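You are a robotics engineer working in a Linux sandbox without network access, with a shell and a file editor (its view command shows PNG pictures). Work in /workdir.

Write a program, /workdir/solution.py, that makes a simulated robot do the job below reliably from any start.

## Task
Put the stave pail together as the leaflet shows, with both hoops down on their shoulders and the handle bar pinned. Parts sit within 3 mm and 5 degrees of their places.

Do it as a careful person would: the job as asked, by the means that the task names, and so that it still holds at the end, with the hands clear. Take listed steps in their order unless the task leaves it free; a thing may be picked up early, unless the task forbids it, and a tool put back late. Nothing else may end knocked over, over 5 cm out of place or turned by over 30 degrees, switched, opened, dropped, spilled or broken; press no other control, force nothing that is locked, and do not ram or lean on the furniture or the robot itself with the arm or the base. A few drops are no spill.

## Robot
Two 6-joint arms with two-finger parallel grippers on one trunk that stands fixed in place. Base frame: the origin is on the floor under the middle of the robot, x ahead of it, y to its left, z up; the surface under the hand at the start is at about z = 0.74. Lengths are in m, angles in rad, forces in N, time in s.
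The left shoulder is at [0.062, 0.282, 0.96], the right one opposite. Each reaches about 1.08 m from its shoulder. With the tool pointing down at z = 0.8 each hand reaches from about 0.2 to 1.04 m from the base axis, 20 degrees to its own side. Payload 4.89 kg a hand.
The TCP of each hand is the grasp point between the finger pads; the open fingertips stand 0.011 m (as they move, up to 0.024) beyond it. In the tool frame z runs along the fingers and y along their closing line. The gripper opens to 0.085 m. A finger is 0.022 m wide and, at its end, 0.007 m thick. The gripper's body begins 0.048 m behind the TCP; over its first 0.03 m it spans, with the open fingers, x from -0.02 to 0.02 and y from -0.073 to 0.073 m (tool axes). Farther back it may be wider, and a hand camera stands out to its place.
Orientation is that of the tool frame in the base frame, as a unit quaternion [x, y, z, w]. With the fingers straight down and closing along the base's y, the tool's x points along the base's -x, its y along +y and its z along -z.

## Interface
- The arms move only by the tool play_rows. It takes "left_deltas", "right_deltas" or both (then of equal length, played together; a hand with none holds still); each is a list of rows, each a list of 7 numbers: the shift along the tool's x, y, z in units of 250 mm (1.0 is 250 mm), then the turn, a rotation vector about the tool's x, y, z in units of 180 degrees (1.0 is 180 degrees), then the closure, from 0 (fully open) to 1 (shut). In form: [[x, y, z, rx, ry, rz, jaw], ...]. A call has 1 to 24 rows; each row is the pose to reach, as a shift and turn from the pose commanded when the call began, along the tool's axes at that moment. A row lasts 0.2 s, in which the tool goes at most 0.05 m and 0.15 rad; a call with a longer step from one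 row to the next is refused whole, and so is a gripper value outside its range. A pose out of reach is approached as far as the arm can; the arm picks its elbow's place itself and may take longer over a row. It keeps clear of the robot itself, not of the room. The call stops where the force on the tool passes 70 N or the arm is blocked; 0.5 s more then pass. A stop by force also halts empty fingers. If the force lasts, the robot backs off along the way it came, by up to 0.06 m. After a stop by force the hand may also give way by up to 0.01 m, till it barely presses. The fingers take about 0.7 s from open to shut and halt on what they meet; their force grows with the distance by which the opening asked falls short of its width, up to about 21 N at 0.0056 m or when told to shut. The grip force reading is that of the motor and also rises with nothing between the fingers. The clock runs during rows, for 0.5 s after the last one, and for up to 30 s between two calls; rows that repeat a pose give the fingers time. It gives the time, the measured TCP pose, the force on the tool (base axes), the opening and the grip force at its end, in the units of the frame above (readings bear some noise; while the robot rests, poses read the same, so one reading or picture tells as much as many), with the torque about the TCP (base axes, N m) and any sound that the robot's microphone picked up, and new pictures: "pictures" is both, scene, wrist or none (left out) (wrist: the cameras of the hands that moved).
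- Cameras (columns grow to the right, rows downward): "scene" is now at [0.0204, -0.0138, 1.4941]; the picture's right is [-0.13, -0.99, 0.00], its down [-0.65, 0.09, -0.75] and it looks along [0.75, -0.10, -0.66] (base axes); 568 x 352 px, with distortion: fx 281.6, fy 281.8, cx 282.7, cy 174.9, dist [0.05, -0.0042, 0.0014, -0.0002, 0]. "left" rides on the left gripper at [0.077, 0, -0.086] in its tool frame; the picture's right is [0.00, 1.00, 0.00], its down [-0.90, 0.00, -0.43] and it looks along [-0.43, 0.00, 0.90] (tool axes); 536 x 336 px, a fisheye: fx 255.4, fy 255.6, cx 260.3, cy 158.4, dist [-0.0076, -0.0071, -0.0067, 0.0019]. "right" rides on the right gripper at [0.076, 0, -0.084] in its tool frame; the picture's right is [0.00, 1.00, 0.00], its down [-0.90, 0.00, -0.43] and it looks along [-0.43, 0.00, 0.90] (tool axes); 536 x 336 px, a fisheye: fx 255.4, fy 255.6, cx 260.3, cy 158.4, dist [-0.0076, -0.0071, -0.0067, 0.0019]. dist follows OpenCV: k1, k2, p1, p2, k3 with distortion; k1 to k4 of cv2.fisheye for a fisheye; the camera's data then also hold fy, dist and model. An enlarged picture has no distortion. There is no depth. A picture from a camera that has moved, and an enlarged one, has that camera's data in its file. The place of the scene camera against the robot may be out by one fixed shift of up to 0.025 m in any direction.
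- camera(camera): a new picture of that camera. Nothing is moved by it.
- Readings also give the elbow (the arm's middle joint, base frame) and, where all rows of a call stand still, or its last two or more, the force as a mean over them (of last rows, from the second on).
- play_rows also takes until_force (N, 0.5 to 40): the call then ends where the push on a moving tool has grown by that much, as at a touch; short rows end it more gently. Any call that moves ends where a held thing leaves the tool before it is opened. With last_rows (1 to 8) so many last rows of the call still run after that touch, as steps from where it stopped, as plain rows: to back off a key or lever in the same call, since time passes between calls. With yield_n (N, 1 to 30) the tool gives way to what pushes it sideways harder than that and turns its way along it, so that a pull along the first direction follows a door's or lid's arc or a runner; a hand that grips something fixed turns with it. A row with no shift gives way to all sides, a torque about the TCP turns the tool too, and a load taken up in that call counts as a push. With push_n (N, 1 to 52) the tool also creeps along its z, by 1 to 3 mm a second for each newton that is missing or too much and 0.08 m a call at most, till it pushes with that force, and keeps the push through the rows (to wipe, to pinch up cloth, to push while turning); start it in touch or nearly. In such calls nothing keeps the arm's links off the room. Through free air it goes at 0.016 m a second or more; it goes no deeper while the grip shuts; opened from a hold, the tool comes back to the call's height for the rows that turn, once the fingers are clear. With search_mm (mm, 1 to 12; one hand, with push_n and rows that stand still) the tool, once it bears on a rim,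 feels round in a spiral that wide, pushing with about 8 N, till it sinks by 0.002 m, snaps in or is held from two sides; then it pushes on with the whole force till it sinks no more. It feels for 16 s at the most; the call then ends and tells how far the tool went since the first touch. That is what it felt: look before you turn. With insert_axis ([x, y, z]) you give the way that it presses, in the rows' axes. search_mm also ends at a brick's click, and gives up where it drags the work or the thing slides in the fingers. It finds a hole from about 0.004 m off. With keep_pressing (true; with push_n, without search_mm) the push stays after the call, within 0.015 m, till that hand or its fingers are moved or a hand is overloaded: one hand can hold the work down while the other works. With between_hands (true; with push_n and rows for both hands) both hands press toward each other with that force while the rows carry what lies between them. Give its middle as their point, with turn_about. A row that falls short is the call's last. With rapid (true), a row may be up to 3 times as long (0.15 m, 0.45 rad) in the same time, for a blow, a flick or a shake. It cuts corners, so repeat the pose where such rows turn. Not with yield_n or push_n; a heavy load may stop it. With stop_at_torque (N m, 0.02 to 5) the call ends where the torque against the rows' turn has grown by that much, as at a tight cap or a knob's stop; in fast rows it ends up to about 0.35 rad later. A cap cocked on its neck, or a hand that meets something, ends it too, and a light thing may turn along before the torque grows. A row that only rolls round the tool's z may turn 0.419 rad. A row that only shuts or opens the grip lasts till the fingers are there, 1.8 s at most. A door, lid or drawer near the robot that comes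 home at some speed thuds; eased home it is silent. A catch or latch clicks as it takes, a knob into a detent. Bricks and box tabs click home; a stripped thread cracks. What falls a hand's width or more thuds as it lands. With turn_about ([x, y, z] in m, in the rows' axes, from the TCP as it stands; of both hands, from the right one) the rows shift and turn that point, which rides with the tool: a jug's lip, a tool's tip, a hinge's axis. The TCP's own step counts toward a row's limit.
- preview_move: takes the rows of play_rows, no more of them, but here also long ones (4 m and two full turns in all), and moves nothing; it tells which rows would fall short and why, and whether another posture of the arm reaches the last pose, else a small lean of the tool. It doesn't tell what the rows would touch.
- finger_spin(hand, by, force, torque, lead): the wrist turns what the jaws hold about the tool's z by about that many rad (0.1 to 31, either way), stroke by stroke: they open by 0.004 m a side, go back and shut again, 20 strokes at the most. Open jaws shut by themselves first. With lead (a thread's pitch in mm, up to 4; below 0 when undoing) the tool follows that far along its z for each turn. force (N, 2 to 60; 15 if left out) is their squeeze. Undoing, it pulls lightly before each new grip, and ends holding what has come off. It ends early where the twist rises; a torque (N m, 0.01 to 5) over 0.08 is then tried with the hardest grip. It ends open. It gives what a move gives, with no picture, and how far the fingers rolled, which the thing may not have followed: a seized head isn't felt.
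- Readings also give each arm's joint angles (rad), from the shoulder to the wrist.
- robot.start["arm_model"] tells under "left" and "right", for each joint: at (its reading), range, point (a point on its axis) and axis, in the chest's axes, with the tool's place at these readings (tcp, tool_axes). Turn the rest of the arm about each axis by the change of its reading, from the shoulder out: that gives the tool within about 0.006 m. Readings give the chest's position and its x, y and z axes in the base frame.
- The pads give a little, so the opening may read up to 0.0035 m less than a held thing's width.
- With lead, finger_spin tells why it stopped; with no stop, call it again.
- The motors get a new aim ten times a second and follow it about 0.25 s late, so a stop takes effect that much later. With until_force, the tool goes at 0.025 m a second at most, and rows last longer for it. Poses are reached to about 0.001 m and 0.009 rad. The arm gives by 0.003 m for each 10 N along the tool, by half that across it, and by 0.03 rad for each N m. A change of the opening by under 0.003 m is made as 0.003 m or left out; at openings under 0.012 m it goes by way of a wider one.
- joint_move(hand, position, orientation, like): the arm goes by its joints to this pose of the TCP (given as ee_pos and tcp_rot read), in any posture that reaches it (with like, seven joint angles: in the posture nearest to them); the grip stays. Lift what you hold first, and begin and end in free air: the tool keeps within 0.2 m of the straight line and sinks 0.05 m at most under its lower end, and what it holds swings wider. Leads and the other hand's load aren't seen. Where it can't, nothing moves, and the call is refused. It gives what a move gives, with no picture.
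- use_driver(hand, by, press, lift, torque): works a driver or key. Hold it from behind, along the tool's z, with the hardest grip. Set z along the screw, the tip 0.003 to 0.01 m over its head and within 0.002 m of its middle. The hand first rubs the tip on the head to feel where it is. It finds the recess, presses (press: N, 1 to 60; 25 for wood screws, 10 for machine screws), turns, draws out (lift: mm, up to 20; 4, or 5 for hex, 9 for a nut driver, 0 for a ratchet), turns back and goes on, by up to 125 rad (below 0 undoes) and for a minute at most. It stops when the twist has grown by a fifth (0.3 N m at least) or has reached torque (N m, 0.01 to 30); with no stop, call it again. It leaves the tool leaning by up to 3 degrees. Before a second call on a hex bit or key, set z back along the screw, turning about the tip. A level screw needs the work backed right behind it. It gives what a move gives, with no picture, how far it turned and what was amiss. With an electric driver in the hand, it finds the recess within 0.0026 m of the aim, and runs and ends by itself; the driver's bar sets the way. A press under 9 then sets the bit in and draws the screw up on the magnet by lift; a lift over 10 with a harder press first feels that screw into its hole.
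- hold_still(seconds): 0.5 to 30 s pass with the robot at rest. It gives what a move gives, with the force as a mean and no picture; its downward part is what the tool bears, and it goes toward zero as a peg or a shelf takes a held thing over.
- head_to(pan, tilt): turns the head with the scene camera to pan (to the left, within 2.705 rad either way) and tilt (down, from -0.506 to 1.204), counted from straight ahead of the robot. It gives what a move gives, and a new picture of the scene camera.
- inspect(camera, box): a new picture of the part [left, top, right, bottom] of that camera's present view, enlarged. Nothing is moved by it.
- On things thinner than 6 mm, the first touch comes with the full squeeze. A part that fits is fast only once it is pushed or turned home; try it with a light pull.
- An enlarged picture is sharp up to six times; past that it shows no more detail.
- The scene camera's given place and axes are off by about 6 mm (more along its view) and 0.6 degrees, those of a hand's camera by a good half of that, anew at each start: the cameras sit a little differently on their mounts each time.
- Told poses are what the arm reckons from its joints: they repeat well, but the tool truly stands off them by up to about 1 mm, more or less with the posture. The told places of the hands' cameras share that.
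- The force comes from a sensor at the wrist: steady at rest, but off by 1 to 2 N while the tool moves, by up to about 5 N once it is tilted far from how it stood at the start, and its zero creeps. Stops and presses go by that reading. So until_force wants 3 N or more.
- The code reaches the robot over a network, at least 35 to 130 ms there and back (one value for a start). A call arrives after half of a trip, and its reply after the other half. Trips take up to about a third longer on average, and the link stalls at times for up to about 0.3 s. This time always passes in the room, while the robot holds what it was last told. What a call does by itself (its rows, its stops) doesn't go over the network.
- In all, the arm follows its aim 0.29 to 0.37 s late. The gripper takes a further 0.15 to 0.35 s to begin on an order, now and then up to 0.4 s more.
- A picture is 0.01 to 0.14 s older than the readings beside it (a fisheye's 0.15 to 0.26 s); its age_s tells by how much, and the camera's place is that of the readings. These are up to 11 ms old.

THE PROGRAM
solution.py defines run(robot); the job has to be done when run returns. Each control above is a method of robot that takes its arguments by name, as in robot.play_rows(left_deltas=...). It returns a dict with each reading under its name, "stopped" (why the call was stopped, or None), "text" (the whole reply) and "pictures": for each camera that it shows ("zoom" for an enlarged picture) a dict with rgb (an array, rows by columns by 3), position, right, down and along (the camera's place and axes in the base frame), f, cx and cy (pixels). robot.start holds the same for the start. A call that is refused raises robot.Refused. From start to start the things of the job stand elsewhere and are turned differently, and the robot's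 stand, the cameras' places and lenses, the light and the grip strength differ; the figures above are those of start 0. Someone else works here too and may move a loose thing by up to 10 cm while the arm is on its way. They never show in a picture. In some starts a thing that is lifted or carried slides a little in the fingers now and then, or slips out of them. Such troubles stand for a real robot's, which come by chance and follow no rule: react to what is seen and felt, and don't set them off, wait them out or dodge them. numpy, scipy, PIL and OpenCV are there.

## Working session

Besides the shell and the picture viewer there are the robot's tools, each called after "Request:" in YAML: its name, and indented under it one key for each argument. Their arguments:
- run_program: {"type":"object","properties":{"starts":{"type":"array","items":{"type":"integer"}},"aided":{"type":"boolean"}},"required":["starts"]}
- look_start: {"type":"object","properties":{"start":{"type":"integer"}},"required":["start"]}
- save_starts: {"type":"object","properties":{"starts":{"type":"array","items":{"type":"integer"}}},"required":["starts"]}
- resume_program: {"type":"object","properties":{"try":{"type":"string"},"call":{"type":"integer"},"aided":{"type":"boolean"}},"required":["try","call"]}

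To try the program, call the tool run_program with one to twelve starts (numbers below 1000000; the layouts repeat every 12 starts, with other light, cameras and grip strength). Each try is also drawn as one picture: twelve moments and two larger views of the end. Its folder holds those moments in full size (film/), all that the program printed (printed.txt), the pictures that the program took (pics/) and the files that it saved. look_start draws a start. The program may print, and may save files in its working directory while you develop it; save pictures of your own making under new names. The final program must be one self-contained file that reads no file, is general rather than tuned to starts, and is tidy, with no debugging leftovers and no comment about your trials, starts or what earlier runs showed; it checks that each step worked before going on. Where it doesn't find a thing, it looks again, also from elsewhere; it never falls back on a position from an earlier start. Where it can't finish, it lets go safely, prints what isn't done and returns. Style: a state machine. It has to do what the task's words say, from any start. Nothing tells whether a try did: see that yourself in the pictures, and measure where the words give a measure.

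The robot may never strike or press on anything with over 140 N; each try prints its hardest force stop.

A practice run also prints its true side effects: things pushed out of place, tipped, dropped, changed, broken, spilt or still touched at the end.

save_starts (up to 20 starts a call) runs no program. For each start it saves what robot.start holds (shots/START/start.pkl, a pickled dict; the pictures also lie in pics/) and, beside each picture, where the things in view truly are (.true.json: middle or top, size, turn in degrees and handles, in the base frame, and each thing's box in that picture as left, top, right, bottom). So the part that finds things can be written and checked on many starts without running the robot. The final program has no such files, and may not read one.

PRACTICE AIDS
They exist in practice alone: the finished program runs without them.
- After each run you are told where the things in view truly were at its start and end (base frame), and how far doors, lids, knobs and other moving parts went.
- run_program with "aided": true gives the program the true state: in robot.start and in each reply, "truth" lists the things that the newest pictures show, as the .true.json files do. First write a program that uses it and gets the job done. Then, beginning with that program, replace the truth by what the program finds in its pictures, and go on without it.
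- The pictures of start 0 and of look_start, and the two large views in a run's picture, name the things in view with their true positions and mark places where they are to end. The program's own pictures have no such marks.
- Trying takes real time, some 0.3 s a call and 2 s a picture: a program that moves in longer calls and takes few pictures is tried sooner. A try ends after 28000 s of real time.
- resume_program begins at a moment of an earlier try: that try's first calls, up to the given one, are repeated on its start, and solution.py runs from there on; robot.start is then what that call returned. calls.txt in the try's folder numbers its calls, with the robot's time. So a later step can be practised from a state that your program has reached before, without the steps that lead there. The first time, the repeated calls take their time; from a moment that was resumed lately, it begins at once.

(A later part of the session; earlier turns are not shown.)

```bash
cd /workdir; cat src/f_grasp.py
```

```text
from e_motion import *  # dev

# ------------------------------------------------------------------- grasps

class Grasp:
    """The tool's pose in a part's frame. With a `final` grasp the part can be put in its place."""

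    def __init__(self, tip, along, closing, width, cost, final):
        self.T = pose(tip - along * fingertip(width), np.column_stack([np.cross(closing, along), closing, along]))
        self.width, self.cost, self.final = width, cost, final


def both_ways(tip, along, closing, width, cost, final=False):
    return [Grasp(np.asarray(tip, float), along, side * closing, width, cost, final) for side in (1, -1)]


def degrees(*angles):
    return [math.radians(a) * side for a in angles for side in ((1, -1) if a else (1,))]


BALANCE = {kind: 0.455 * length for kind, length in STAVE_LENGTH.items()}


def width_grasps(kind):
    """From edge to edge of a stave: square to its faces, or aslant for a stave that lies rolled."""
    grasps = []
    for z in np.array([8, 22, 55, 70, 100, 130, 165] if kind == "long" else [8, 20, 30, 55, 65, 108]) * MM:
        outline = stave_outline(STAVE_RADII[np.searchsorted(SHOULDERS, z)])
        corner, offset = outline[outline[:, 0].argmax()], 12 * abs(z - BALANCE[kind])
        for face, lean in itertools.product((1, -1), degrees(0, 15, 30, 45)):
            for deep in np.array([10, 7, 4.5, 2.5] + [0.8, -1.5] * (face > 0)) * MM:
                tip = [0, corner[1] + face * (deep - 11 * MM * abs(math.sin(lean))), z]
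                cost = offset + lean ** 2 + 150 * max(7 * MM - deep, 0)
                grasps += both_ways(tip, face * EY * math.cos(lean) + EZ * math.sin(lean), EX, 2 * corner[0], cost)
        for roll, deep in itertools.product(degrees(15, 30), np.array([7.5, 6, 4.5, 3.3]) * MM):
            closing, outward, _ = rot(roll * EZ).T
            across, out = outline @ closing[:2], outline[:5] @ outward[:2]
            tip = (across.min() + across.max()) / 2 * closing + (out.min() - deep) * outward + z * EZ
            cost = offset + 2 * abs(roll) + 150 * (7.5 * MM - deep)
            grasps += both_ways(tip, -outward, closing, np.ptp(across), cost)
    return grasps


def stave_grasps(kind):
    top, long = STAVE_LENGTH[kind], kind == "long"
    thick = STAVE_RADII - APOTHEM
    grasps = width_grasps(kind)
    for tilt in degrees(0, 15, 30, 45, 60, 75, 90):
        along = np.array([math.sin(tilt), 0, -math.cos(tilt)])
        reach = (15 if long else 13 - 3 * abs(math.sin(2 * tilt))) * MM
        for aside in np.array([0, 4, -4, 8, -8]) * MM:
            centre = np.array([aside, thick[2] / 2, top - (22 if long else 14) * MM])
            grasps += both_ways(centre + reach * along, along, EY, thick[2], 1.2 * tilt ** 2 + 50 * abs(aside), True)
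    for lean in degrees(0, 15, 30, 45):
        along = np.array([0, math.sin(lean), -math.cos(lean)])
        grasps += both_ways([0, 5 * MM, top - 12 * MM] + 10 * MM * along, along, EX, 38 * MM, 1 + lean ** 2)
    for lean in degrees(0, 15, 30, 45, 60, 90, 120, 135, 150, 165) + [math.pi]:
        along = np.array([math.cos(lean), 0, math.sin(lean)])
        for section, z in enumerate(np.array([20, 65, 106][:2 + long]) * MM):
            for deep in np.array([12, 4, -4]) * MM:
                if math.sin(lean) > -0.8 and (abs(math.sin(lean)) < 0.6 or section == 0):
                    cost = 12 * abs(z - BALANCE[kind]) + 50 * (12 * MM - deep)
                    grasps += both_ways([0, thick[section] / 2, z] + deep * along, along, EY, thick[section], cost)
    return grasps


def crown_grasps(kind):
    """Shallow grasps on the top of a stave that stands in the pail."""
    thick, grasps = STAVE_RADII[2] - APOTHEM, []
    for tilt in degrees(0, 15, 30):
        along = np.array([math.sin(tilt), 0, -math.cos(tilt)])
        tip = [0, thick / 2, STAVE_LENGTH[kind] - 10.5 * MM + 9 * MM * abs(math.sin(tilt))]
        grasps += both_ways(tip, along, EY, thick, 4 * tilt ** 2)
    return grasps


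def brace_grasps():
    """Across the top of a long stave in the pail, clear of the bar and of a hand on the bar's head."""
    grasps = []
    for lean in degrees(20, 30, 45):
        along, across = np.array([[0, math.sin(lean), -math.cos(lean)], [0, math.cos(lean), math.sin(lean)]])
        corner = STAVE_LENGTH["long"] * EZ + np.array([0, 11, -18] if lean > 0 else [0, 18, -24]) * MM
        grasps += both_ways(corner - 11 * MM * across, along, EX, 38 * MM, 0.0)
    return grasps


PINCH = {"wide": 11 * MM, "narrow": 9 * MM}


def rim_grasps(radius, height, depth, faces):
    grasps = []
    for out in map(heading, np.arange(24) * math.pi / 12):
        for face in faces:
            for tilt in degrees(0, 20):
                along = -face * EZ * math.cos(tilt) + np.cross(EZ, out) * math.sin(tilt)
                z = height / 2 + face * (height / 2 - depth + 11 * MM * abs(math.sin(tilt)))
                grasps += both_ways((radius - MM) * out + z * EZ, along, out, 2 * MM, 8 * tilt ** 2, True)
    return grasps


def bar_grasps():
    grasps = []
    for face in (1, -1):
        for tilt in np.radians([0, 10, 20, 30]):
            along = np.array([math.sin(tilt), 0, -face * math.cos(tilt)])
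            z = -face * (4.7 * MM - 11 * MM * math.sin(tilt))
            x = BAR_NECK - 3.5 * MM - 11 * MM * math.cos(tilt)
            grasps += both_ways([x, 0, z], along, EY, 30 * MM, 5 * tilt ** 2, True)
    for closing, down in ((EY, EZ), (EY, -EZ), (EZ, EY), (EZ, -EY)):
        for tilt in degrees(0, 30):
            for x in (0.0, -0.03, 0.03, 0.06):
                tip = x * EX + (4.5 * MM - 11 * MM * abs(math.sin(tilt))) * down
                grasps += both_ways(tip, down * math.cos(tilt) + EX * math.sin(tilt), closing, BAR_SIDE,
                                    10 * abs(x) + tilt ** 2)
    return grasps


def pin_grasps():
    grasps = []
    for out in map(heading, np.arange(24) * math.pi / 12):
        closing = np.cross(EZ, out)
        grasps += both_ways((PIN_SHAFT + 15 * MM) * EZ, -EZ, closing, 2 * PIN_HEAD_R, 0.0, True)
        for tilt, deep in itertools.product(np.radians([35, 45, 55, 65, 75]), (5.2 * MM, 4 * MM)):
            tip = (11 * MM * math.cos(tilt) - deep) * out + (PIN_SHAFT + 3 * MM + 11 * MM * math.sin(tilt)) * EZ
            grasps += both_ways(tip, -out * math.sin(tilt) - EZ * math.cos(tilt), closing, 2 * PIN_HEAD_R,
                                300 * (5.2 * MM - deep), True)
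    return grasps


GRASPS = {kind: stave_grasps(kind) for kind in STAVE_LENGTH}
GRASPS.update({kind: rim_grasps(*HOOPS[kind], PINCH[kind], (1, -1)) for kind in HOOPS})
GRASPS.update(bottom=rim_grasps(RIM, RIM_TOP, 8 * MM, (1,)), bar=bar_grasps(), pin=pin_grasps())


# ------------------------------------------------------------------ planning

class Seat:
    """A place for a part and the poses by which it gets there from free air.

    `helper` is the hold that the other hand has to take, `sight` are points on lines of sight that should stay free.
    """

    def __init__(self, name, way, cost=0.0, helper=None, sight=None):
        self.name, self.way, self.cost, self.helper, self.sight = name, np.array(way), cost, helper, sight

    def hidden_by(self, arm, q, width):
        if self.sight is None:
            return False
        T, links = arm.kin.forward(q)
        beside = np.linalg.norm(self.sight[:, None] - arm_balls(links)[0], axis=2) - 1.15 * BALL_RADII
        return min(beside.min(), gripper_gaps(apply(inv(T[0]), self.sight), width).min()) < 0


class Choice:
    def __init__(self, cost, **fields):
        self.cost = cost
        self.__dict__.update(fields)


def cheapest(options, examine, bound=math.inf, patience=40):
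    """The best choice among (least cost, option) pairs, which `examine` turns into a choice or into None."""
    best = None
    for floor, option in sorted(options, key=lambda pair: pair[0]):
        patience -= best is not None
        if floor >= bound or patience < 0:
            break
        choice = examine(option)
        if choice and floor + choice.cost < bound:
            best = choice
            bound = best.cost = floor + choice.cost
    return best


def tightness(clearance):
    """What a small clearance costs."""
    return math.inf if clearance < 1.2 * MM else max(0.0, 7 * MM - clearance) ** 2 / (3 * MM) ** 2


def strain(q):
    """What awkward postures cost: a nearly straight elbow, a wrist near its limits."""
    over = lambda value, limit: np.maximum(value - limit, 0)
    return (3 * over(-q[..., 2], -0.5) + over(np.abs(q[..., 4] - math.pi / 2), 0.5) + 0.04 * np.abs(q[..., 5])
            + 2 * over(np.abs(q[..., 5]), 2.8) + over(np.abs(q[..., 1] + q[..., 2] - q[..., 3]), 0.8))


def backed(T, distance):
    return T @ pose(-distance * EZ)


def covered(space, thing):
    """Whether something lies on the thing."""
    near = space.points[space.tree.query_ball_point(thing.middle, thing.shape.radius + 0.03)]
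    near = near[near[:, 2] > thing.skin[:, 2].min() + 0.008]
    lifted = [thing.shape.depths(apply(inv(shifted(thing.T, up * EZ)), near)).min(1) for up in (0, 0.006, 0.014, 0.03)]
    return ((np.min(lifted[1:], 0) < -2.5 * MM) & (lifted[0] > -1.5 * MM)).sum() > 5


def pick_options(world, arm, thing, grasps):
    """The grasps that the arm reaches from above, with what they cost."""
    if not grasps:
        return []
    T = thing.T @ np.reshape([g.T for g in grasps], (-1, 4, 4))
    q, ok = arm.kin.inverse(T)
    ok &= (T[:, 2, 2] < -0.3) & arm.kin.inverse(backed(T, 0.05))[1] & arm.kin.inverse(pose(0.03 * EZ) @ T)[1]
    pads = np.array([[11 * MM, g.width / 2 + 11 * MM, fingertip(g.width + 8 * MM)] for g in grasps])
    ok &= T[:, 2, 3] - (np.abs(T[:, 2, :3]) * pads).sum(1) > world.table_z
    cost = strain(q) + 1.5 * (1 + T[:, 2, 2]) + sum(2.0 * (np.abs(T - miss).max((1, 2)) < 0.2) for miss in thing.misses)
    return [(cost[k] + grasps[k].cost, grasps[k]) for k in np.nonzero(ok)[0]]


def examine_pick(space, arm, thing, grasp):
    T = thing.T @ grasp.T
    corners = apply(T, np.vstack([gripper_corners(grasp.width + play) for play in (0, 8 * MM)]))
    if space.world.room_gaps(corners).min() < 1.0 * MM:
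        return None
    closed = min(space.hand_gap(T, grasp.width, 7 * MM), space.hand_gap(shifted(T, 0.025 * EZ), grasp.width, 7 * MM))
    if closed < 1.2 * MM or space.arm_gaps(arm.kin, arm.joints(T), OPEN)[0] < 0.012:
        return None

    def examine(play):
        gaps = [space.hand_gap(backed(T, back), grasp.width + play, 7 * MM) for back in (0, 0.02, 0.05)]
        if space.world.room_gaps(apply(T, gripper_corners(grasp.width + play))).min() < 1.3 * MM:
            return None
        return Choice(tightness(min(closed, *gaps)), action="pick", arm=arm, thing=thing, grasp=grasp,
                      opening=grasp.width + play)

    return cheapest([(0.0, 20 * MM), (0.3, 13 * MM), (1.5, 8 * MM)], examine)


class Stance:
    """An arm imagined at a pose."""

    def __init__(self, arm, T, width):
        self.arm, self.T, self.width = arm, T, width
        self.balls = arm_balls(arm.kin.forward(arm.joints(T))[1])[0]
        self.space = Space(World(), beside=self)

    def leaves_room(self, arm, T, width, least=3 * MM):
        return (arm is not self.arm and self.space.arm_gaps(arm.kin, arm.joints(T), width)[0] > 0.015
                and self.space.hand_gap(T, width) > least and self.space.hand_gap(backed(T, 0.04), width) > 2 * least)


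def plan_holds(world, arms, thing, grasps):
    """All ways to take hold of a thing where it stands, best first."""
    space, holds = Space(world, [thing] + [arm.load for arm in arms]), []
    for arm in arms:
        for cost, grasp in pick_options(world, arm, thing, grasps):
            hold = examine_pick(space, arm, thing, grasp)
            if hold and hold.cost < math.inf:
                hold.cost += cost
                hold.stance = Stance(arm, thing.T @ grasp.T, grasp.width)
                holds.append(hold)
    return sorted(holds, key=lambda hold: hold.cost)


RELEASE = 9 * MM


def plan_seat(space, arm, shape, grip, width, seats, slack=0.0):
    """The best seat for a part that is held with the tool pose `grip` in its frame. `slack` eases the margins."""
    def examine(seat):
        tools = seat.way @ grip
        if seat.helper and not all(seat.helper.stance.leaves_room(arm, T, width, 3 * MM - slack) for T in tools[::-1]):
            return None
        if space.load_gap(shape, seat.way[0]) < 6 * MM - slack:
            return None
        if space.arm_gaps(arm.kin, arm.kin.inverse(tools)[0], width).min() < 0.012 - slack:
            return None
        gaps = [space.hand_gap(T, width, 7 * MM) for T in tools[:-1]]
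        gaps += [space.hand_gap(backed(tools[-1], back), width + RELEASE, 7 * MM) for back in (0, 0.03)]
        gaps.append(space.world.room_gaps(apply(tools[-1], gripper_corners(width))).min() + 4 * MM)
        return Choice(tightness(min(gaps) + slack / 2) / 2, seat=seat)

    options = []
    ends = np.array([[seat.way[0] @ grip, seat.way[-1] @ grip, backed(seat.way[-1] @ grip, 0.04)] for seat in seats])
    q, ok = arm.kin.inverse(ends, LEAST_BEND - 40 * slack)
    for seat, rows, fine in zip(seats, q.reshape(-1, 3, 6), ok.reshape(-1, 3)):
        if fine.all() and np.ptp(rows, axis=0).max() < 1.0:
            options.append((seat.cost + strain(rows).max() + 4.0 * seat.hidden_by(arm, rows[0], width), seat))
    return cheapest(options, examine, patience=8)


def hands_apart(giving, taking):
    """The least clearance between two grippers on one part, as the second comes and the first leaves."""
    near = gripper_skin(round(giving.width / MM) + 10)
    gaps = [gripper_gaps(apply(inv(backed(taking.T, a)) @ backed(giving.T, b), near[::3]), taking.width + 20 * MM).min()
            for a, b in ((0, 0), (0.04, 0), (0, 0.04))]
    return min(gaps)


def takers(space, arm, thing, seats):
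    """The final grasps with which the arm could seat the thing, best first."""
    found = []
    for grasp in sorted((g for g in GRASPS[thing.kind] if g.final), key=lambda g: g.cost):
        if len(found) >= 12:
            break
        seating = plan_seat(space, arm, thing.shape, grasp.T, grasp.width, seats)
        if seating:
            found.append((grasp.cost + seating.cost, grasp))
    return sorted(found, key=lambda pair: pair[0])


RELAY = 4.0


def plan_fetch(world, arms, things, seats):
    """The best thing to take next, with which arm and grasp, be it straight to a seat or by way of the other hand."""
    best = None
    spaces = {thing: Space(world, [thing]) for thing in things}
    things = [thing for thing in things if not covered(spaces[thing], thing)]
    for relay, thing, arm in itertools.product((False, True), things, arms):
        space, bound = spaces[thing], best.cost if best else math.inf
        least = min(seat.cost for seat in seats)
        floor = relay * RELAY + least
        options = pick_options(world, arm, thing, [g for g in GRASPS[thing.kind] if g.final != relay])
        options = [(cost + floor, grasp) for cost, grasp in options if cost + floor < bound]
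        seconds = takers(space, arms[1 - arms.index(arm)], thing, seats) if relay and options else []

        def examine(grasp):
            pick = examine_pick(space, arm, thing, grasp)
            if pick and relay:
                rest = next((cost for cost, second in seconds if hands_apart(grasp, second) > 8 * MM), math.inf)
            else:
                seating = pick and plan_seat(space, arm, thing.shape, grasp.T, grasp.width, seats)
                rest = seating.cost if seating else math.inf
            if pick:
                pick.cost += rest - least
            return pick

        if seconds or not relay:
            best = cheapest(options, examine, bound) or best
    return best


def plan_relay(world, giver, taker, seats, places):
    """Where the giver should hold out its load, and how the taker should grasp it."""
    thing = giver.load
    space = Space(world, [thing])
    giving = Choice(0, T=inv(giver.grip), width=giver.width)
    turns = Rotation.random(1500, random_state=0).as_matrix()
    held = np.array([[pose(place - R @ thing.shape.middle, R) for R in turns] for place in places]).reshape(-1, 4, 4)

    def postures(arm, T):
        q, ok = arm.kin.inverse(T)
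        return q, np.where(ok & arm.kin.inverse(backed(T, 0.07))[1], strain(q) + 2 * (1 + T[:, 2, 2]) ** 2, math.inf)

    giver_q, giver_cost = postures(giver, held @ giving.T)
    giver_cost += 0.1 * np.abs(giver_q - giver.joints(giver.T)).sum(1)
    giver_cost += 10 * np.repeat(world.exposure(places), len(turns))
    carried = apply(giver.grip, thing.shape.sparse)

    def examine(grasp):
        apart = hands_apart(giving, grasp)
        taker_q, taker_cost = postures(taker, held @ grasp.T)
        total = giver_cost + taker_cost
        for k in np.argsort(total)[:40 * (apart > 5 * MM)]:
            if (total[k] < math.inf and space.gaps(giver.kin, giver_q[k], OPEN, carried)[0] >= MARGIN
                    and space.gaps(taker.kin, taker_q[k], OPEN)[0] >= MARGIN):
                stance = Stance(giver, held[k] @ giving.T, giver.width)
                if stance.leaves_room(taker, held[k] @ grasp.T, grasp.width):
                    return Choice(total[k] + tightness(apart / 2), held=held[k], grasp=grasp)
        return None

    return cheapest(takers(space, taker, thing, seats), examine, patience=5)


UPSIDES = {"short": [EZ, EY, -EY], "long": [EZ, EY, -EY], "bar": [EZ, -EZ, EY, -EY], "wide": [EZ, -EZ],
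           "narrow": [EZ, -EZ], "bottom": [EZ], "pin": [heading(k * math.pi / 12) for k in range(24)]}


def upside(kind, tool):
    """Of the sides that a part can rest with upward, the one toward a tool with this pose in the part's frame."""
    return min(UPSIDES[kind], key=lambda up: up @ tool[:3, 2])


def plan_lift(world, arms, things):
    """The best grasp on any of the things that is only to be set down elsewhere."""
    best = None
    for thing in things:
        space = Space(world, [thing])
        grasps = [g for g in GRASPS[thing.kind] if upside(thing.kind, g.T) @ g.T[:3, 2] < -0.55]
        for arm in [] if covered(space, thing) else arms:
            examine = functools.partial(examine_pick, space, arm, thing)
            best = cheapest(pick_options(world, arm, thing, grasps), examine, best.cost if best else math.inf) or best
    return best


def plan_parking(world, arm, avoid):
    """The tool's pose at which its load comes to rest in the open, well away from the point to avoid."""
    thing, space = arm.load, Space(world, [arm.load])
    up = upside(thing.kind, inv(arm.grip))
    tool = pose(R=frame(up, np.roll(up, 1) + 0.1).T) @ pose(-thing.shape.middle) @ inv(arm.grip)
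    load = apply(arm.grip, thing.shape.sparse)
    lowest = apply(tool, np.vstack([load, *gripper_corners(arm.width)]))[:, 2].min()
    spots = layers((lattice(world.table + [[0.13], [-0.13]], 0.03), world.table_z))
    room = space.near(spots + 0.02 * EZ, 0.2) - np.linalg.norm(apply(tool, load)[:, :2], axis=1).max()
    reach = np.linalg.norm((spots - arm.base)[:, :2], axis=1)
    costs = (30 * np.maximum(0.08 - room, 0) + 20 * np.maximum(0.28 - np.linalg.norm(spots - avoid, axis=1), 0)
             + 10 * np.maximum(reach - 0.66, 0) + np.linalg.norm(spots - thing.middle, axis=1))
    T = np.array([pose(spot - lowest * EZ, rot(k * math.pi / 4 * EZ)) @ tool for spot in spots for k in range(8)])
    q, ok = arm.kin.inverse(T)
    ok &= arm.kin.inverse(pose(0.14 * EZ) @ T)[1]
    costs = np.repeat(costs, 8) + 2 * strain(q)

    def examine(T):
        above = arm.kin.inverse([shifted(T, up * EZ) for up in (0.02, 0.06)])[0]
        free = space.gaps(arm.kin, above, arm.width + 0.02, load)[0].min() > 0.012
        free = free and min(space.hand_gap(T, OPEN), space.load_gap(thing.shape, T @ arm.grip)) > 0.012
        return Choice(0, T=T) if free else None

    return cheapest(zip(costs[ok], T[ok]), examine)


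def laid_flat(world, thing):
    """The pose of a lying thing once it has nothing under it but the table."""
    up = thing.T[:3, :3] @ upside(thing.kind, inv(thing.T) @ pose(R=DOWN))
    flat = centred(thing.kind, thing.middle, rot(math.acos(min(up[2], 1)) * unit(np.cross(up, EZ))) @ thing.T[:3, :3])
    return shifted(flat.T, (world.table_z - flat.skin[:, 2].min()) * EZ)


def plan_drag(world, arms, thing):
    """A press with the shut fingers, and a pull, that bring a lying thing to where it can be lifted."""
    space, flat, axis = Space(world, [thing]), laid_flat(world, thing), thing.T[:3, :3] @ thing.shape.axis
    if thing.kind not in SLENDER or abs(axis[2]) > 0.4:
        return None
    near = space.points[space.tree.query_ball_point(thing.middle, 0.22)]
    overlap = lambda shift: (thing.shape.depths(apply(inv(shifted(thing.T, shift)), near)).min(1) < -MM).sum()
    bearing, at_first = math.atan2(axis[1], axis[0]), overlap(0 * EZ)

    def press(T, along, R):
        spot = pose(apply(T, thing.shape.middle + along * thing.shape.axis), R)
        skin = apply(T, thing.shape.skin)
        under = np.all(np.abs(apply(inv(spot), skin)[:, :2]) < [12 * MM, 8 * MM], 1)
        return pose([*spot[:2, 3], skin[under, 2].max(initial=world.table_z) + fingertip(0.0)], R)

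    @functools.lru_cache(maxsize=None)
    def outcome(a, length):
        end = shifted(flat, length * heading(a))
        free = all(overlap(d * heading(a)) <= at_first + 4 for d in np.arange(0.006, length, 0.006))
        free = free and space.load_gap(thing.shape, end) > 6 * MM
        return free and plan_lift(world.changed([thing]), arms, [thing.at(end)])

    def examine(option):
        arm, along, R, a, length = option
        T, shift = press(thing.T, along, R), length * heading(a)
        poses = [shifted(T, up * EZ) for up in (0.05, 0.02, 0)]
        poses += [shifted(press(flat, along, R), t * shift) for t in (0.6, 1)]
        if not outcome(a, length) or not arm.reaches(poses):
            return None
        if space.arm_gaps(arm.kin, arm.kin.inverse(poses)[0], 0.0).min() < 0.012:
            return None
        clearance = min(space.hand_gap(T, 0.0, 7 * MM) for T in poses + [shifted(T, t * shift) for t in (0.15, 0.35)])
        return Choice(tightness(clearance) + outcome(a, length).cost, action="drag", arm=arm, thing=thing, T=T,
                      lowest=min(T[2, 3], poses[-1][2, 3]) - 6 * MM, shift=shift)

    futile = [unit(shift) for middle, shift in world.drags if np.linalg.norm(middle - thing.middle) < 8 * MM]
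    options = []
    for arm, along, k in itertools.product(arms, np.array([0, 0.3, -0.3, 0.6, -0.6]) * thing.shape.radius, range(4)):
        R = rot((bearing + k * math.pi / 2) * EZ) @ DOWN
        posture = strain(arm.joints(pose(thing.middle, R))) + 0.5 * (k % 2)
        for a, length in itertools.product(np.arange(12) * math.pi / 6, (0.04, 0.07, 0.11)):
            cost = posture + 10 * length + abs(along) * (5 + 60 * abs(math.sin(a)))
            cost += sum(4 * max(tried @ heading(bearing + a), 0) ** 4 for tried in futile)
            options.append((cost, (arm, along, R, bearing + a, length)))
    return cheapest(options, examine, patience=60)


def slides_freely(space, thing, shift):
    least = min(space.load_gap(thing.shape, thing.T), 8 * MM)
    return all(space.load_gap(thing.shape, shifted(thing.T, t * shift)) >= least for t in (0.25, 0.5, 0.75, 1))


def plan_draw(world, arms, ring, shift):
    """A pinch on the rim of the bottom or of a hoop, by which it can be drawn along the table."""
    space = Space(world, [ring])
    leading = [g for g in GRASPS[ring.kind] if unit((ring.T @ g.T)[:2, 3] - ring.middle[:2]) @ unit(shift[:2]) > 0.7]
    for hold in plan_holds(world, arms, ring, leading):
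        way = [shifted(hold.stance.T, t * shift) for t in (0.25, 0.5, 0.75, 1)]
        if hold.arm.reaches(way) and min(space.hand_gap(T, 0.015) for T in way) > 4 * MM:
            hold.action, hold.opening, hold.shift = "draw", 11 * MM, shift
            return hold
    return None


def first(plans):
    return next(filter(None, plans), None)


def plan_removal(world, arms, crowd, thing):
    """A way to draw a hoop out from under a thing, or else to lift or drag one of the crowd round it."""
    def draws(hoop):
        space, away = Space(world, [hoop, thing]), math.atan2(*(hoop.middle - thing.middle)[1::-1])
        shifts = [length * heading(away + a) for length in (0.07, 0.05, 0.03) for a in degrees(0, 20, 40)]
        on_table = lambda point: np.all((point[:2] > world.table[0] + 0.05) & (point[:2] < world.table[1] - 0.05))
        return (plan_draw(world, arms, hoop, shift) for shift in shifts
                if on_table(hoop.middle + shift) and slides_freely(space, hoop, shift))

    under = [t for t in crowd if t.kind in HOOPS and cKDTree(t.skin).query(thing.skin)[0].min() < 6 * MM]
    return (first(plan for hoop in under for plan in draws(hoop)) or plan_lift(world, arms, crowd)
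            or first(plan_drag(world, arms, t) for t in crowd))


def plan_clearing(world, arms, things, loose):
    """The first step toward getting one of the things into the open: on the thing itself, or on what is in its way."""
    def by(planner, thing):
        beside = cKDTree(thing.skin)
        crowd = [t for t in loose if t is not thing and beside.query(t.skin[::5])[0].min() < 0.08]
        plan = planner(world, arms, thing)
        if plan or not crowd or not planner(world.changed(crowd), arms, thing):
            return plan
        needed = [t for t in crowd if not planner(world.changed(set(crowd) - {t}), arms, thing)]
        return plan_removal(world, arms, needed, thing) or plan_removal(world, arms, crowd, thing)

    lift = lambda world, arms, thing: plan_lift(world, arms, [thing])
    indirect = (by(planner, thing) for planner in (lift, plan_drag) for thing in things)
    return plan_lift(world, arms, things) or first(indirect)


FARTHEST = 0.845


def plan_site(world, arms, bottom):
    """The shift that brings the bottom to where both hands reach all round it."""
    space = Space(world, world.of_kind(*GRASPS))

    def cost(shift):
        reach = max(np.linalg.norm((bottom.middle + shift - arm.base)[:2]) for arm in arms)
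        return 4 * max(reach - FARTHEST, 0) + np.linalg.norm(shift) + 0.03 * shift.any()

    lengths = (0, 0.03, 0.045, 0.06, 0.08, 0.1, 0.125, 0.15)
    shifts = [length * heading(a) for length in lengths for a in np.radians(range(120, 241, 15))]
    return next(shift for shift in sorted(shifts, key=cost) if slides_freely(space, bottom, shift))
```

```bash
cd /workdir; cat src/d_fit.py; cat dev/unaided.py
```

```text
from c_shapes import *  # dev

# ------------------------------------------------------------------ colours

WOOD, PALE, RED, TABLE = range(4)


def ramp(v, low, high):
    return np.clip((v - low) / (high - low), 0, 1)


def cached(function):
    def lookup(view):
        if function.__name__ not in view.cache:
            view.cache[function.__name__] = function(view)
        return view.cache[function.__name__]
    return lookup


def balanced(view):
    """The picture's red, green and blue with colour cast and brightness set by the green of the table."""
    rgb = cv2.GaussianBlur(view.rgb.astype(np.float32), (0, 0), 0.7)
    if "gain" not in view.cache:
        thin = rgb[::3, ::3].reshape(-1, 3) + 6
        r, g, b = np.log(thin).T
        green = (r - g < 0.08) & (g > b) & (g > 4.1) & (2 * g - r - b > 0.13)
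        if green.mean() > 0.08:
            view.mount.table_colour = np.median(thin[green], 0) - 6
        view.cache["gain"] = (TABLE_COLOUR / view.mount.table_colour).astype(np.float32)
    return cv2.split(rgb * view.cache["gain"])


@cached
def colours(view):
    """Per pixel, from 0 to 255: any wood, pale wood or what is washed out by glare, red, table."""
    r, g, b = balanced(view)
    raw = cv2.blur(view.rgb, (3, 3)).astype(np.float32)
    glare = ramp(raw[..., 0], 232, 248)
    r = r + glare * np.maximum(g + 0.6 * (g - b) - r, 0)
    wood = ramp((r - b) / (r + b + 20), 0.09, 0.17) * ramp((r - g) / (r + g + 20), -0.01, 0.02)
    hue = (g - b) / np.maximum(r - b, 8)
    yellowish = ramp(hue - 0.001 * (np.clip(r, 110, 215) - 200), 0.52, 0.58)
    pine = wood * ((1 - glare) * yellowish + glare * ramp(g, 140, 160))
    washed_out = glare * ramp(raw[..., 1], 215, 235)
    red = ramp((r - g) / (r + g + 20), 0.14, 0.2) * ramp(hue, 0.27, 0.2)
    table = ramp((g - r) / (r + g + 20), 0.01, 0.04) * ramp((g - b) / (g + b + 20), -0.005, 0.02)
    return (255 * cv2.merge([wood, np.maximum(pine, washed_out), red, table])).astype(np.uint8)


@cached
def contrast(view):
    """Channels, in sixteenths, in which a part's edge stands out and a shadow's edge hardly does."""
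    r, g, b = balanced(view)
    return (16 * cv2.merge([0.13 * (r + g + b), r - g, 0.8 * (g - b)])).astype(np.int16)


@cached
def unmasked(view):
    """255 where the camera sees past the robot itself and inside its image circle."""
    mask = np.full(view.rgb.shape[:2], 255, np.uint8)
    if view.model == "fisheye":
        lit = (cv2.blur(view.rgb, (3, 3)).max(2) > 14).astype(np.uint8)
        v, u = np.indices(mask.shape)
        rim = np.hypot(u - view.centre[0], v - view.centre[1]) > 0.9 * view.focal[0]
        mask[rim & (cv2.erode(lit, np.ones((7, 7))) == 0)] = 0
    eye, along = view.pose[:3, 3], view.pose[:3, 2]
    solids = [apply(tool, corners) for tool, width in view.hands for corners in gripper_corners(width, 0.7 * MM)]
    for centre, radius in view.balls:
        solids.append(centre + polygon(radius, 12) @ frame(centre - eye, view.pose[:3, 0])[:, :2].T)
    for corners in solids:
        if (unit(corners - eye) @ along).min() > 0.15:
            paint(mask, view, corners, 0)
    return mask


def paint(image, view, corners, value):
    px = np.clip(view.project(corners), -4000, 4000)
    cv2.fillConvexPoly(image, cv2.convexHull(np.round(px * 8).astype(np.int32)), value, shift=3)


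def silhouette(view, things):
    mask = np.zeros(view.rgb.shape[:2], np.uint8)
    for thing in things:
        for piece in thing.shape.pieces:
            paint(mask, view, apply(thing.T, piece), 1)
    return mask


# -------------------------------------------------------------- edge fitting

def hidden_by(things, eye, pts, grow=0.7 * MM):
    hidden = np.zeros(len(pts), bool)
    if len(things) and len(pts):
        sight = unit(pts - eye)
        to = np.array([t.middle for t in things]) - eye
        miss = (to * to).sum(1) - (sight @ to.T) ** 2
        near = miss < np.array([t.shape.radius + grow for t in things]) ** 2
        for k in np.nonzero(near.any(0))[0]:
            rows = np.nonzero(near[:, k] & ~hidden)[0]
            back = inv(things[k].T)
            hidden[rows] = things[k].shape.hides(apply(back, eye), apply(back, pts[rows]), grow)
    return hidden


class Outline:
    """The edge samples of a thing that one view can see."""

    def __init__(self, thing, view, others):
        self.thing, self.view = thing, view
        eye = view.pose[:3, 3]
        local = apply(inv(thing.T), eye)
        e = thing.shape.edges
        sight = unit(local - e[:, :3])
        a, b = (e[:, 6:9] * sight).sum(1), (e[:, 9:12] * sight).sum(1)
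        rim = a * b < 0
        keep = rim | ((e[:, 12] > 0) & (np.maximum(a, b) > 0.2))
        keep &= np.abs((e[:, 3:6] * sight).sum(1)) < 0.97
        e, rim, sight = e[keep], rim[keep], sight[keep]
        world = apply(thing.T, e[:, :3])
        px = view.project(world)
        rows = np.nonzero(view.inside(px, 4) & ((world - eye) @ view.pose[:3, 2] > 0.03))[0]
        if len(rows):
            rows = rows[sample(unmasked(view), px[rows]) > 250]
            rows = rows[~thing.shape.hides(local, e[rows, :3] + 2 * MM * sight[rows], -0.3 * MM)]
            rows = rows[~hidden_by(others, eye, world[rows] + 1.5 * MM * unit(eye - world[rows]))]
        self.edges, self.rim = e[rows], rim[rows]
        self.weight = np.where(self.rim, 1.0, self.edges[:, 12])
        self.scale = np.linalg.norm(thing.middle - eye) / view.focal[0]

    def __len__(self):
        return len(self.edges)

    def locate(self):
        """Pixels, outward normals and the normal shift in pixels per metre in the camera's axes."""
        to_camera = inv(self.view.pose) @ self.thing.T
        R = to_camera[:3, :3]
        c = apply(to_camera, self.edges[:, :3])
        px = self.view.pixels(c[:, None] + 1e-4 * np.vstack([np.zeros(3), np.eye(3)]))
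        slope = (px[:, 1:] - px[:, :1]) * 1e4
        along = unit(np.einsum("nk,nkj->nj", self.edges[:, 3:6] @ R.T, slope))
        normal = along[:, ::-1] * [1, -1]
        rate = np.einsum("nkj,nj->nk", slope, normal)
        sign = np.where((rate * ((self.edges[:, 6:9] + self.edges[:, 9:12]) @ R.T)).sum(1) < 0, -1.0, 1.0)[:, None]
        return c, px[:, 0], normal * sign, rate * sign

    def search(self, reach):
        """Look along each sample's normal for the picture's edge: offset in pixels and how clear it is."""
        c, px, normal, rate = self.locate()
        n = int(np.clip(math.ceil(reach / self.scale), 2, 30))
        line = px[:, None] + np.arange(-n - 2, n + 3)[None, :, None] * normal[:, None]
        side = normal[:, None, ::-1] * [1.0, -1.0]
        image = contrast(self.view)
        profile = (sample(image, line + side) + sample(image, line - side)).astype(np.float32) / 16
        strength = np.linalg.norm(profile[:, 2:] - profile[:, :-2], axis=2) / 4
        free = sample(unmasked(self.view), line) > 250
        strength *= free[:, 2:] & free[:, :-2]
        mid, before, after = strength[:, 1:-1], strength[:, :-2], strength[:, 2:]
        steps = np.arange(-n, n + 1)
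        own = sample(colours(self.view), line[:, 2:-2] - 2.5 * normal[:, None]) / 255
        plausible = np.where(self.rim[:, None], 1 - 0.85 * own[..., TABLE], 1.0)
        merit = np.sqrt(mid) * plausible * ((mid >= before) & (mid > after)) * np.exp(-0.6 * (steps / n) ** 2)
        best = merit.argmax(1)
        rows = np.arange(len(px))
        m, lo, hi = mid[rows, best], before[rows, best], after[rows, best]
        offset = steps[best] + np.clip(0.5 * (lo - hi) / np.minimum(lo - 2 * m + hi, -1e-6), -0.5, 0.5)
        clear = ramp(m, 1.0, 5.0) * plausible[rows, best] * (merit[rows, best] > 0)
        return c, rate, offset, clear

    def equations(self, reach, pivot):
        """Weighted rows for the thing's twist about the pivot and for the camera's twist."""
        c, rate, offset, clear = self.search(reach)
        seen = inv(self.view.pose) @ pivot
        local = rate @ seen[:3, :3]
        J = np.hstack([local, np.cross(apply(inv(seen), c), local), -rate, -np.cross(c, rate)])
        noise = math.hypot(0.7, 0.25 * MM / self.scale)
        return J, offset, 0.25 * clear * self.weight / noise ** 2, max(reach / self.scale / 2.5, 0.8)

    def support(self, slack=1.0):
        """Per sample, from 0 to 1: whether the picture has an edge where the model has it."""
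        tolerance = max(0.9, 0.6 * MM / self.scale)
        _, _, offset, clear = self.search(2.5 * tolerance * self.scale)
        return clear * np.exp(-0.5 * (offset / tolerance / slack) ** 2)


def outlines(thing, views, others=()):
    others = [o for o in others if o is not thing]
    corners = apply(thing.T, thing.shape.sparse[::8])
    found = [Outline(thing, view, others) for view in views if view.inside(view.project(corners)).any()]
    return [o for o in found if len(o) >= 4]


def judge(thing, seen):
    """Share of the visible edges that the pictures bear out."""
    thing.visible = sum(o.weight.sum() for o in seen)
    thing.score = sum(o.support() @ o.weight for o in seen) / (thing.visible + 10)
    return thing.score


def borne_out(things):
    """The score of things that were judged together, as a whole."""
    return sum(t.score * t.visible for t in things) / (sum(t.visible for t in things) + 1)


def likeness(thing, views, others):
    """A stricter score, for telling similar poses apart; faint inner edges add to it."""
    seen = outlines(thing, views, others)
    return sum((o.support(0.55) - 0.15 * ~o.rim).sum() for o in seen) / (sum(o.rim.sum() for o in seen) + 10)


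FREE = (0.02, 0.02, 0.02, 0.3, 0.3, 0.3)
UPRIGHT = (0.02, 0.02, 0.006, 1e-6, 1e-6, 0.3)
FLAT = (0.02, 0.02, 1e-6, 1e-6, 1e-6, 0.3)
FIXED = (1e-6,) * 6
COARSE, FINE = (8, 5, 3, 2, 1.2), (3, 2, 1.2, 1.0)


class Unknown:
    """The pose of things that move as one: how far it may be off about a pivot, by default in base axes."""

    def __init__(self, things, spread=FREE, pivot=None):
        self.things, self.spread = things, spread
        self.start = self.pivot = pose(things[0].middle) if pivot is None else pivot

    def move(self, d):
        motion = nudged(self.pivot, d) @ inv(self.pivot)
        self.pivot = motion @ self.pivot
        for thing in self.things:
            thing.T = motion @ thing.T


def adjust(unknowns, views, others=(), reaches=COARSE, camera=None):
    """Move things onto their edges in the views. `camera` names a correction of the views to find with them."""
    owner = {thing: i for i, unknown in enumerate(unknowns) for thing in unknown.things}
    solids = list(owner) + [o for o in others if o not in owner]
    fixes = list(dict.fromkeys(getattr(v, camera) for v in views)) if camera else []
    prior = 1 / np.concatenate([item.spread for item in unknowns + fixes] + [(1e-9,) * 6]) ** 2
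    seen = {}
    for k, reach in enumerate(reaches):
        if k % 2 == 0:
            seen = {thing: outlines(thing, views, solids) for thing in owner}
        blocks = []
        for thing, i in owner.items():
            for o in seen[thing]:
                j = len(unknowns) + (fixes.index(getattr(o.view, camera)) if camera else 0)
                blocks.append((np.r_[6 * i:6 * i + 6, 6 * j:6 * j + 6],) + o.equations(reach * MM, unknowns[i].pivot))
        pull = [twist(u.pivot, u.start) for u in unknowns] + [twist(f.T, np.eye(4)) for f in fixes]
        d = robust_step(blocks, prior, np.concatenate(pull + [np.zeros(6)])).reshape(-1, 6)
        for unknown, step in zip(unknowns, d):
            unknown.move(step)
        for fix, step in zip(fixes, d[len(unknowns):]):
            fix.T = nudged(fix.T, step)
    return [judge(thing, seen[thing]) for thing in owner]


def robust_step(blocks, prior, pull):
    """One least-squares step in which outlying edges fade out."""
    d = np.zeros(len(prior))
    for _ in range(4):
        H, g = np.diag(prior), prior * pull
        for columns, J, offset, weight, band in blocks:
            weighted = J.T * (weight / (1 + ((offset - J @ d[columns]) / band) ** 2) ** 2)
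            H[np.ix_(columns, columns)] += weighted @ J
            g[columns] += weighted @ offset
        d = np.linalg.solve(H, g)
    return d


def fit(thing, views, others=(), reaches=COARSE, spread=FREE, pivot=None):
    return adjust([Unknown([thing], spread, pivot)], views, others, reaches)[0]


def fit_lengthwise(thing, views, others, spread, pivot=None):
    """Few edges hold the bar or the pin lengthwise, so it is fitted from several shifts along it."""
    start, others = thing.T, [o for o in others if o is not thing]
    guesses = [thing.at(start @ pose(shift * MM * thing.shape.axis)) for shift in (0, 3, -3, 6, -6, 10, -10)]
    for guess in guesses:
        fit(guess, views, others, FINE, spread, pivot)
    thing.T = max(guesses, key=lambda guess: likeness(guess, views, others) - 4 * gap(guess.T, start)[0]).T
"""Views of an unaided try, rebuilt from its saved pictures."""
import sys; sys.path.insert(0,'/workdir/dev')
from devrun import *
from common import draw, save
import json
from PIL import Image
class Fake:
    Refused=RuntimeError
    def __init__(s,start): s.start=pickle.load(open(f'/workdir/shots/{start}/start.pkl','rb'))
def pics(run,a,b):
    fs=sorted((int(os.path.basename(p).split('_')[0]),p) for p in glob.glob(f'/workdir/runs/{run}/pics/*.png'))
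    return [(n,p) for n,p in fs if a<=n<=b]
def tour_views(run,a,b):
    rig=Rig(Fake(int(run.split('start')[1]))); out=[]
    for n,p in pics(run,a,b):
        cam=p.split('_')[-1][:-4]
        if cam not in('left','right'): continue
        pic=json.load(open(p[:-3]+'json')); pic['rgb']=np.array(Image.open(p).convert('RGB'))
        for arm in rig.arms:
            arm.T=View(pic,None).told@inv(rig.lens_poses[cam]) if arm.side==cam else home_pose(arm)
            arm.width=OPEN; arm.balls=arm_balls(arm.kin.forward(arm.joints(arm.T))[1])[0]
        v=rig.view(cam,pic); v.n=n; out.append(v)
    return rig,out
```

```bash
cd /workdir; cat dev/devrun.py; cat dev/common.py | head -80; cat runs/061_start121/printed.txt; ls dev
```

```text
"""Dev harness: logs, checkpoints for resume_program, oracle survey."""
import os
for _k in('OMP_NUM_THREADS','OPENBLAS_NUM_THREADS'): os.environ[_k]='1'
import sys, os, time, pickle, traceback, glob, importlib
sys.path.insert(0,'/workdir/src'); sys.path.insert(0,'/workdir/dev')
import h_job, d_fit, e_motion
from h_job import *
np.set_printoptions(precision=4,suppress=True,linewidth=200)
LOG=None; T0=time.process_time()
def log(*a):
    global LOG
    if LOG is None: LOG=open('log.txt','a')
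    print(*a,file=LOG,flush=True)
class Proxy:
    def __init__(s,robot,n=0): s.r=robot; s.n=n; s.start=robot.start; s.Refused=robot.Refused; s.clock=0; s.truth=None; s.last=None
    def __getattr__(s,name):
        if name.startswith('__'): raise AttributeError(name)
        f=getattr(s.r,name)
        def call(**k):
            s.n+=1; r=f(**k); s.clock=r.get('clock',s.clock)
            if r.get('truth'): s.truth=r['truth']
            if 'clock' in r: s.last=r
            if r.get('stopped'):
                h='left' if 'left_deltas' in k else 'right'
                log('   stop',s.n,r['stopped'][:150].replace('the force on the tool changed by as much as was asked','touch')[:90],h[0],np.round(r[h+'_force'],1),np.round(r[h+'_ee_pos'],4))
            if name=='play_rows':
                h='left' if 'left_deltas' in k else 'right'; rows=k[h+'_deltas']
                if len(rows)==2 and rows[0][6]==1 and abs(rows[0][0])+abs(rows[0][2])<1e-9: log('   closed',s.n,round(r[h+'_gripper_width']*1000,1),np.round(r[h+'_force'],1))
            snd=[l for l in r['text'].split('\n') if 'sound' in l or 'heard' in l or 'microphone' in l]
            if snd: log('   SOUND',s.n,snd)
            return r
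        return call
def slim(v):
    import copy
    w=copy.copy(v); w.cache={k:x for k,x in v.cache.items() if k=='gain'}; return w
View.__getstate__=lambda s:{**s.__dict__,'cache':{k:x for k,x in s.cache.items() if k=='gain'}}
def _thing_state(s): return {**s.__dict__,'shape':None if s.kind in SHAPES else s.shape}
def _thing_set(s,d): s.__dict__.update(d); s.shape=s.shape or SHAPES[s.kind]
Thing.__getstate__=_thing_state; Thing.__setstate__=_thing_set
Rig.__getstate__=lambda s:{**s.__dict__,'robot':None}
def mm(d): return (np.asarray(d)*1000).round(1)
def install(job):
    """log every adjust with pictures"""
    orig=d_fit.adjust
    def adj(unknowns,views,others=(),*a,**k):
        if not job.verbose: return orig(unknowns,views,others,*a,**k)
        n=job.rig.robot.n
        pickle.dump((unknowns,views,list(others),a,k),open(f'adj_{n:04d}.pkl','wb'))
        r=orig(unknowns,views,others,*a,**k)
        log(f'   adj {n}',len(views),'views',' | '.join(f'{u.things[0].kind} {mm(twist(u.start,u.pivot))} s={u.things[0].score:.2f} v={u.things[0].visible:.0f}' for u in unknowns[:3]))
        return r
    h_job.adjust=adj
    upd=Survey.update
    def update(s):
        pickle.dump((s.world,s.views,s.joined),open(f'survey_{job.rig.robot.n:04d}.pkl','wb')); upd(s)
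    Survey.update=update
def compare(job):
    tr=job.rig.robot.truth
    if not tr: return
    K={'pail bottom':'bottom','short stave':'short','long stave':'long','wide hoop':'wide','narrow hoop':'narrow','handle bar':'bar'}; out=[]
    for t in tr:
        if t['name'] not in K: continue
        c=job.world.of_kind(K[t['name']]); e=min([np.linalg.norm(x.middle-t['centre']) for x in c]+[9])
        if e>0.003: out.append((K[t['name']],t['centre'],t['tilt'],round(e*1000)))
    if out: log('   OFF',out)
class DevJob(Job):
    verbose=True; most=7
    def retry(s,reason):
        log(f'!! retry [{s.rig.robot.n}] {reason}', s.arm.load and mm(twist(s.pail.place(s.slot)@s.way[0 if 'shifted' in reason else -1],s.arm.load.T))); return Job.retry(s,reason)
    def is_down(s):
        r=Job.is_down(s); log('   down',r,mm(twist(s.pail.place(s.slot),s.arm.load.T))); return r
    def step(s,state):
        r=s.rig.robot
        pickle.dump((s,state.__name__),open(f'ck_{r.n:04d}.pkl','wb'))
        extra=''; n=state.__name__
        if n=='pick': p=s.plan; extra=f'{p.arm.side} {p.thing.kind} {p.thing.middle.round(3)} final={p.grasp.final} cost={p.cost:.1f} along={p.grasp.T[:3,2].round(2)} closing={p.grasp.T[:3,1].round(2)} z={p.grasp.T[2,3]*1000:.0f} open={p.opening*1000:.0f} park={bool(s.after_parking)}'
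        if n in('drag','draw'): p=s.plan; extra=f'{p.arm.side} {p.thing.kind} {p.thing.middle.round(3)} shift={mm(p.shift)} cost={p.cost:.1f}'
        if n.startswith(('set_','straighten')): extra=f'slot {s.slot}'
        log(f'[{r.n}] t={r.clock:.0f} cpu={time.process_time()-T0:.0f} {n} {extra}')
        try: nxt=state()
        except Trouble as t:
            log(f'!! TROUBLE [{r.n}] {n}: {t}',[round(a.width*1000,1) for a in s.rig.arms]); compare(s); nxt=s.setback(state,t); s.ntr=getattr(s,'ntr',0)+1
            if s.ntr>=s.most: log('GIVE UP'); return None
        if n=='survey': log('   found',{k:[round(float(t.score),2) for t in s.world.of_kind(k)] for k in COUNTS},len(s.world.clutter),s.pail and list(s.pail.parts),mm(twist(np.eye(4),s.rig.mounts['scene'].T))); compare(s)
        if n=='inspect': log('   stray',{k:round(float(s.pail.stray(k))*1000,1) for k in s.pail.parts},'min score',min([(round(float(v.score),2),round(v.visible),str(k)) for k,v in s.pail.parts.items() if v.visible>30]+[(1,)]),{k:round(float(v.score),2) for k,v in s.pail.parts.items() if k not in s.pail.staves}); compare(s)
        if r.truth and n=='inspect' and len(s.pail.parts)>12: log('   truth',[(t['name'][:4],t['centre'],t['tilt']) for t in r.truth if t['name'] in('long stave','pail bottom','handle bar','wide hoop','narrow hoop') and np.linalg.norm(np.array(t['centre'][:2])-s.pail.bottom.middle[:2])<0.09])
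        return nxt
def resume(robot,run,call,cls=DevJob):
    job,name=pickle.load(open(f'/workdir/runs/{run}/ck_{call:04d}.pkl','rb'))
    job.__class__=cls; job.rig.robot=Proxy(robot,call)
    return job,getattr(job,name)
def drive(job,state,until=None):
    install(job)
    try:
        while state and not (until and until(job,state)): state=job.step(state)
    except Exception: log(traceback.format_exc()); print(traceback.format_exc()[-300:]); return
    log('END',job.rig.robot.clock)
def fresh(robot,until=None):
    job=DevJob(Proxy(robot)); drive(job,job.survey,until)
def midway(robot,layout,bottom=None,count=0,until=None):
    """a new job that begins in the middle of an earlier try"""
    p=Proxy(robot); st=dict(p.hold_still(seconds=0.5)); st['pictures']={c:p.camera(camera=c)['pictures'][c] for c in('left','right','scene')}
    log('arm_model' in robot.start)
    st['arm_model']=robot.start.get('arm_model') or pickle.load(open(f'/workdir/shots/{layout}/start.pkl','rb'))['arm_model']
    p.start=st; job=DevJob(p)
    if bottom:
        w=job.world; job.pail=P=Pail(Thing('bottom',pose([bottom[0],bottom[1],0.74],rot(math.radians(bottom[2])*EZ))))
        for k,sl in [(k,sl) for k,slots in STEPS for sl in slots][:count]: P.parts[sl]=Thing(k,P.place(sl))
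        w.things=P.members; w.table=pickle.load(open(f'/workdir/dev/found{layout}.pkl','rb'))[0]
    drive(job,job.survey,until)
import sys,pickle,json,time; sys.path.insert(0,'/workdir/src'); sys.path.insert(0,'/workdir/dev')
from d_fit import *
from sheet import sheet
np.set_printoptions(precision=4,suppress=True,linewidth=160)
def toolT(p,h): return pose(p['state'][h+'_ee_pos'], Rotation.from_quat(p['state'][h+'_tcp_rot']).as_matrix())
_s=pickle.load(open('/workdir/shots/0/start.pkl','rb'))
KIN={h:Kinematics(_s['arm_model'][h],pose([0,0,0.96])) for h in('left','right')}
def balls(p): return [b for h in KIN for b in zip(arm_balls(KIN[h].forward(np.array(p['state'][h+'_joint angles'])[Kinematics.JOINTS])[1])[0],BALL_RADII)]
def load(run):
    L=pickle.load(open(f'/workdir/runs/{run}/log.pkl','rb')); M={'left':Mount(0.004,0.007),'right':Mount(0.004,0.007),'scene':Mount(0.02,0.012)}
    V=[]
    for p in L:
        v=View(p,M[p['cam']],[(toolT(p,h),p['state'][h+'_gripper_width']) for h in ('left','right')],balls(p)); v.cam=p['cam']; v.tag=p['tag']; v.truth=p.get('truth'); v.state=p['state']; V.append(v)
    return V,M
def truth(i):
    seen={}
    for c in ['scene','left','right']:
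        for t in json.load(open(f'/workdir/shots/{i}/pics/000_{c}.true.json'))['things']: seen[(t['name'],tuple(t['centre']))]=t
    return list(seen.values())
def ortho(v,z,xr=(1.3,0.2),yr=(0.9,-0.9),s=0.002):
    x=np.arange(xr[0],xr[1],-s); y=np.arange(yr[0],yr[1],-s)
    P=np.stack(np.broadcast_arrays(x[:,None],y[None,:],z),-1)
    return sample(v.rgb,v.project(P))
def save(im): cv2.imwrite('/workdir/v/a.png',np.ascontiguousarray(im[:,:,::-1]))

def draw(v,things,others=(),scale=1,col=None,img=None):
    im=cv2.resize(v.rgb if img is None else img,None,fx=scale,fy=scale,interpolation=cv2.INTER_CUBIC)
    m=cv2.resize(unmasked(v),im.shape[1::-1],interpolation=cv2.INTER_NEAREST); im[cv2.Canny(m,50,100)>0]=(255,0,255)
    for t in things:
        for o in outlines(t,[v],list(things)+list(others)):
            s=o.support(); px=o.locate()[1]
            for p,q in zip(px,s):
                c=col or ((0,255,255) if q>0.5 else (0,0,255))
                x,y=((p+0.5)*scale-0.5).round().astype(int)
                im[y:y+1+2*(scale>1),x:x+1+2*(scale>1)]=c
    return im
KIND={'pail bottom':'bottom','short stave':'short','long stave':'long','wide hoop':'wide','narrow hoop':'narrow','handle bar':'bar'}
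def from_truth(t):
    k=KIND[t['name']]; R=rot(EZ*math.radians(t['yaw']+(180 if 'stave' in t['name'] else 0)))
    return Thing(k,pose(np.array(t['centre'])-R@SHAPES[k].middle,R))
Once more: the short stave has shifted in the hand
Once more: the short stave has shifted in the hand
Once more: the stave is not down in the groove
hand_over: there is no way to hand the short stave over
carry: stopped in row 7 (right hand): the held thing left the tool; the commanded pose is now the measured one
pick: the narrow hoop is not where it should be
pick: the narrow hoop is not where it should be
pick: the narrow hoop is not where it should be
pick: the narrow hoop is not where it should be
pick: the narrow hoop is not where it should be
pick: the narrow hoop is not where it should be
pick: the narrow hoop is not where it should be
pick: the narrow hoop is not where it should be
Not done. Not fitted: narrow hoop, handle bar, pin. Askew: none.
__pycache__
barend.py
built_036.py
built_038.py
built_043.py
built_050.py
built_053.py
built_057.py
built_059.py
cal007.pkl
cal007b.pkl
cal007c.pkl
chk.py
colstat.py
common.py
devrun.py
dry.py
dry2.py
dryall
ed.py
ends.py
ev.py
evall
explore_lib.py
eye.py
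found0.pkl
found1.pkl
found10.pkl
found11.pkl
found2.pkl
found3.pkl
found4.pkl
found5.pkl
found6.pkl
found7.pkl
found8.pkl
found9.pkl
fresh.py
judge.py
leafpose.py
lg
oracle10.pkl
oracle10.py
pat.py
pinhist.py
queue.json
raw.py
rect.py
reg.py
regall
regress.py
res.npy
sheet.py
show.py
sm
spoilbar.py
t1.py
t10.py
t11.py
t12.py
t13.py
t14.py
t15.py
t16.py
t17.py
t18.py
t19.py
t2.py
t20.py
t21.py
t22.py
t23.py
t24.py
t25.py
t26.py
t3.py
t30.py
t31.py
t32.py
t33.py
t34.py
t35.py
t36.py
t37.py
t38.py
t4.py
t40.py
t5.py
t50.py
t51.py
t52.py
t6.py
t7.py
t8.py
t9.py
top.py
tp.py
truth0.pkl
truth1.pkl
truth10.pkl
truth11.pkl
truth2.pkl
truth3.pkl
truth4.pkl
truth5.pkl
truth6.pkl
truth7.pkl
truth8.pkl
truth9.pkl
unaided.py
yawchk.py
zs.py
```

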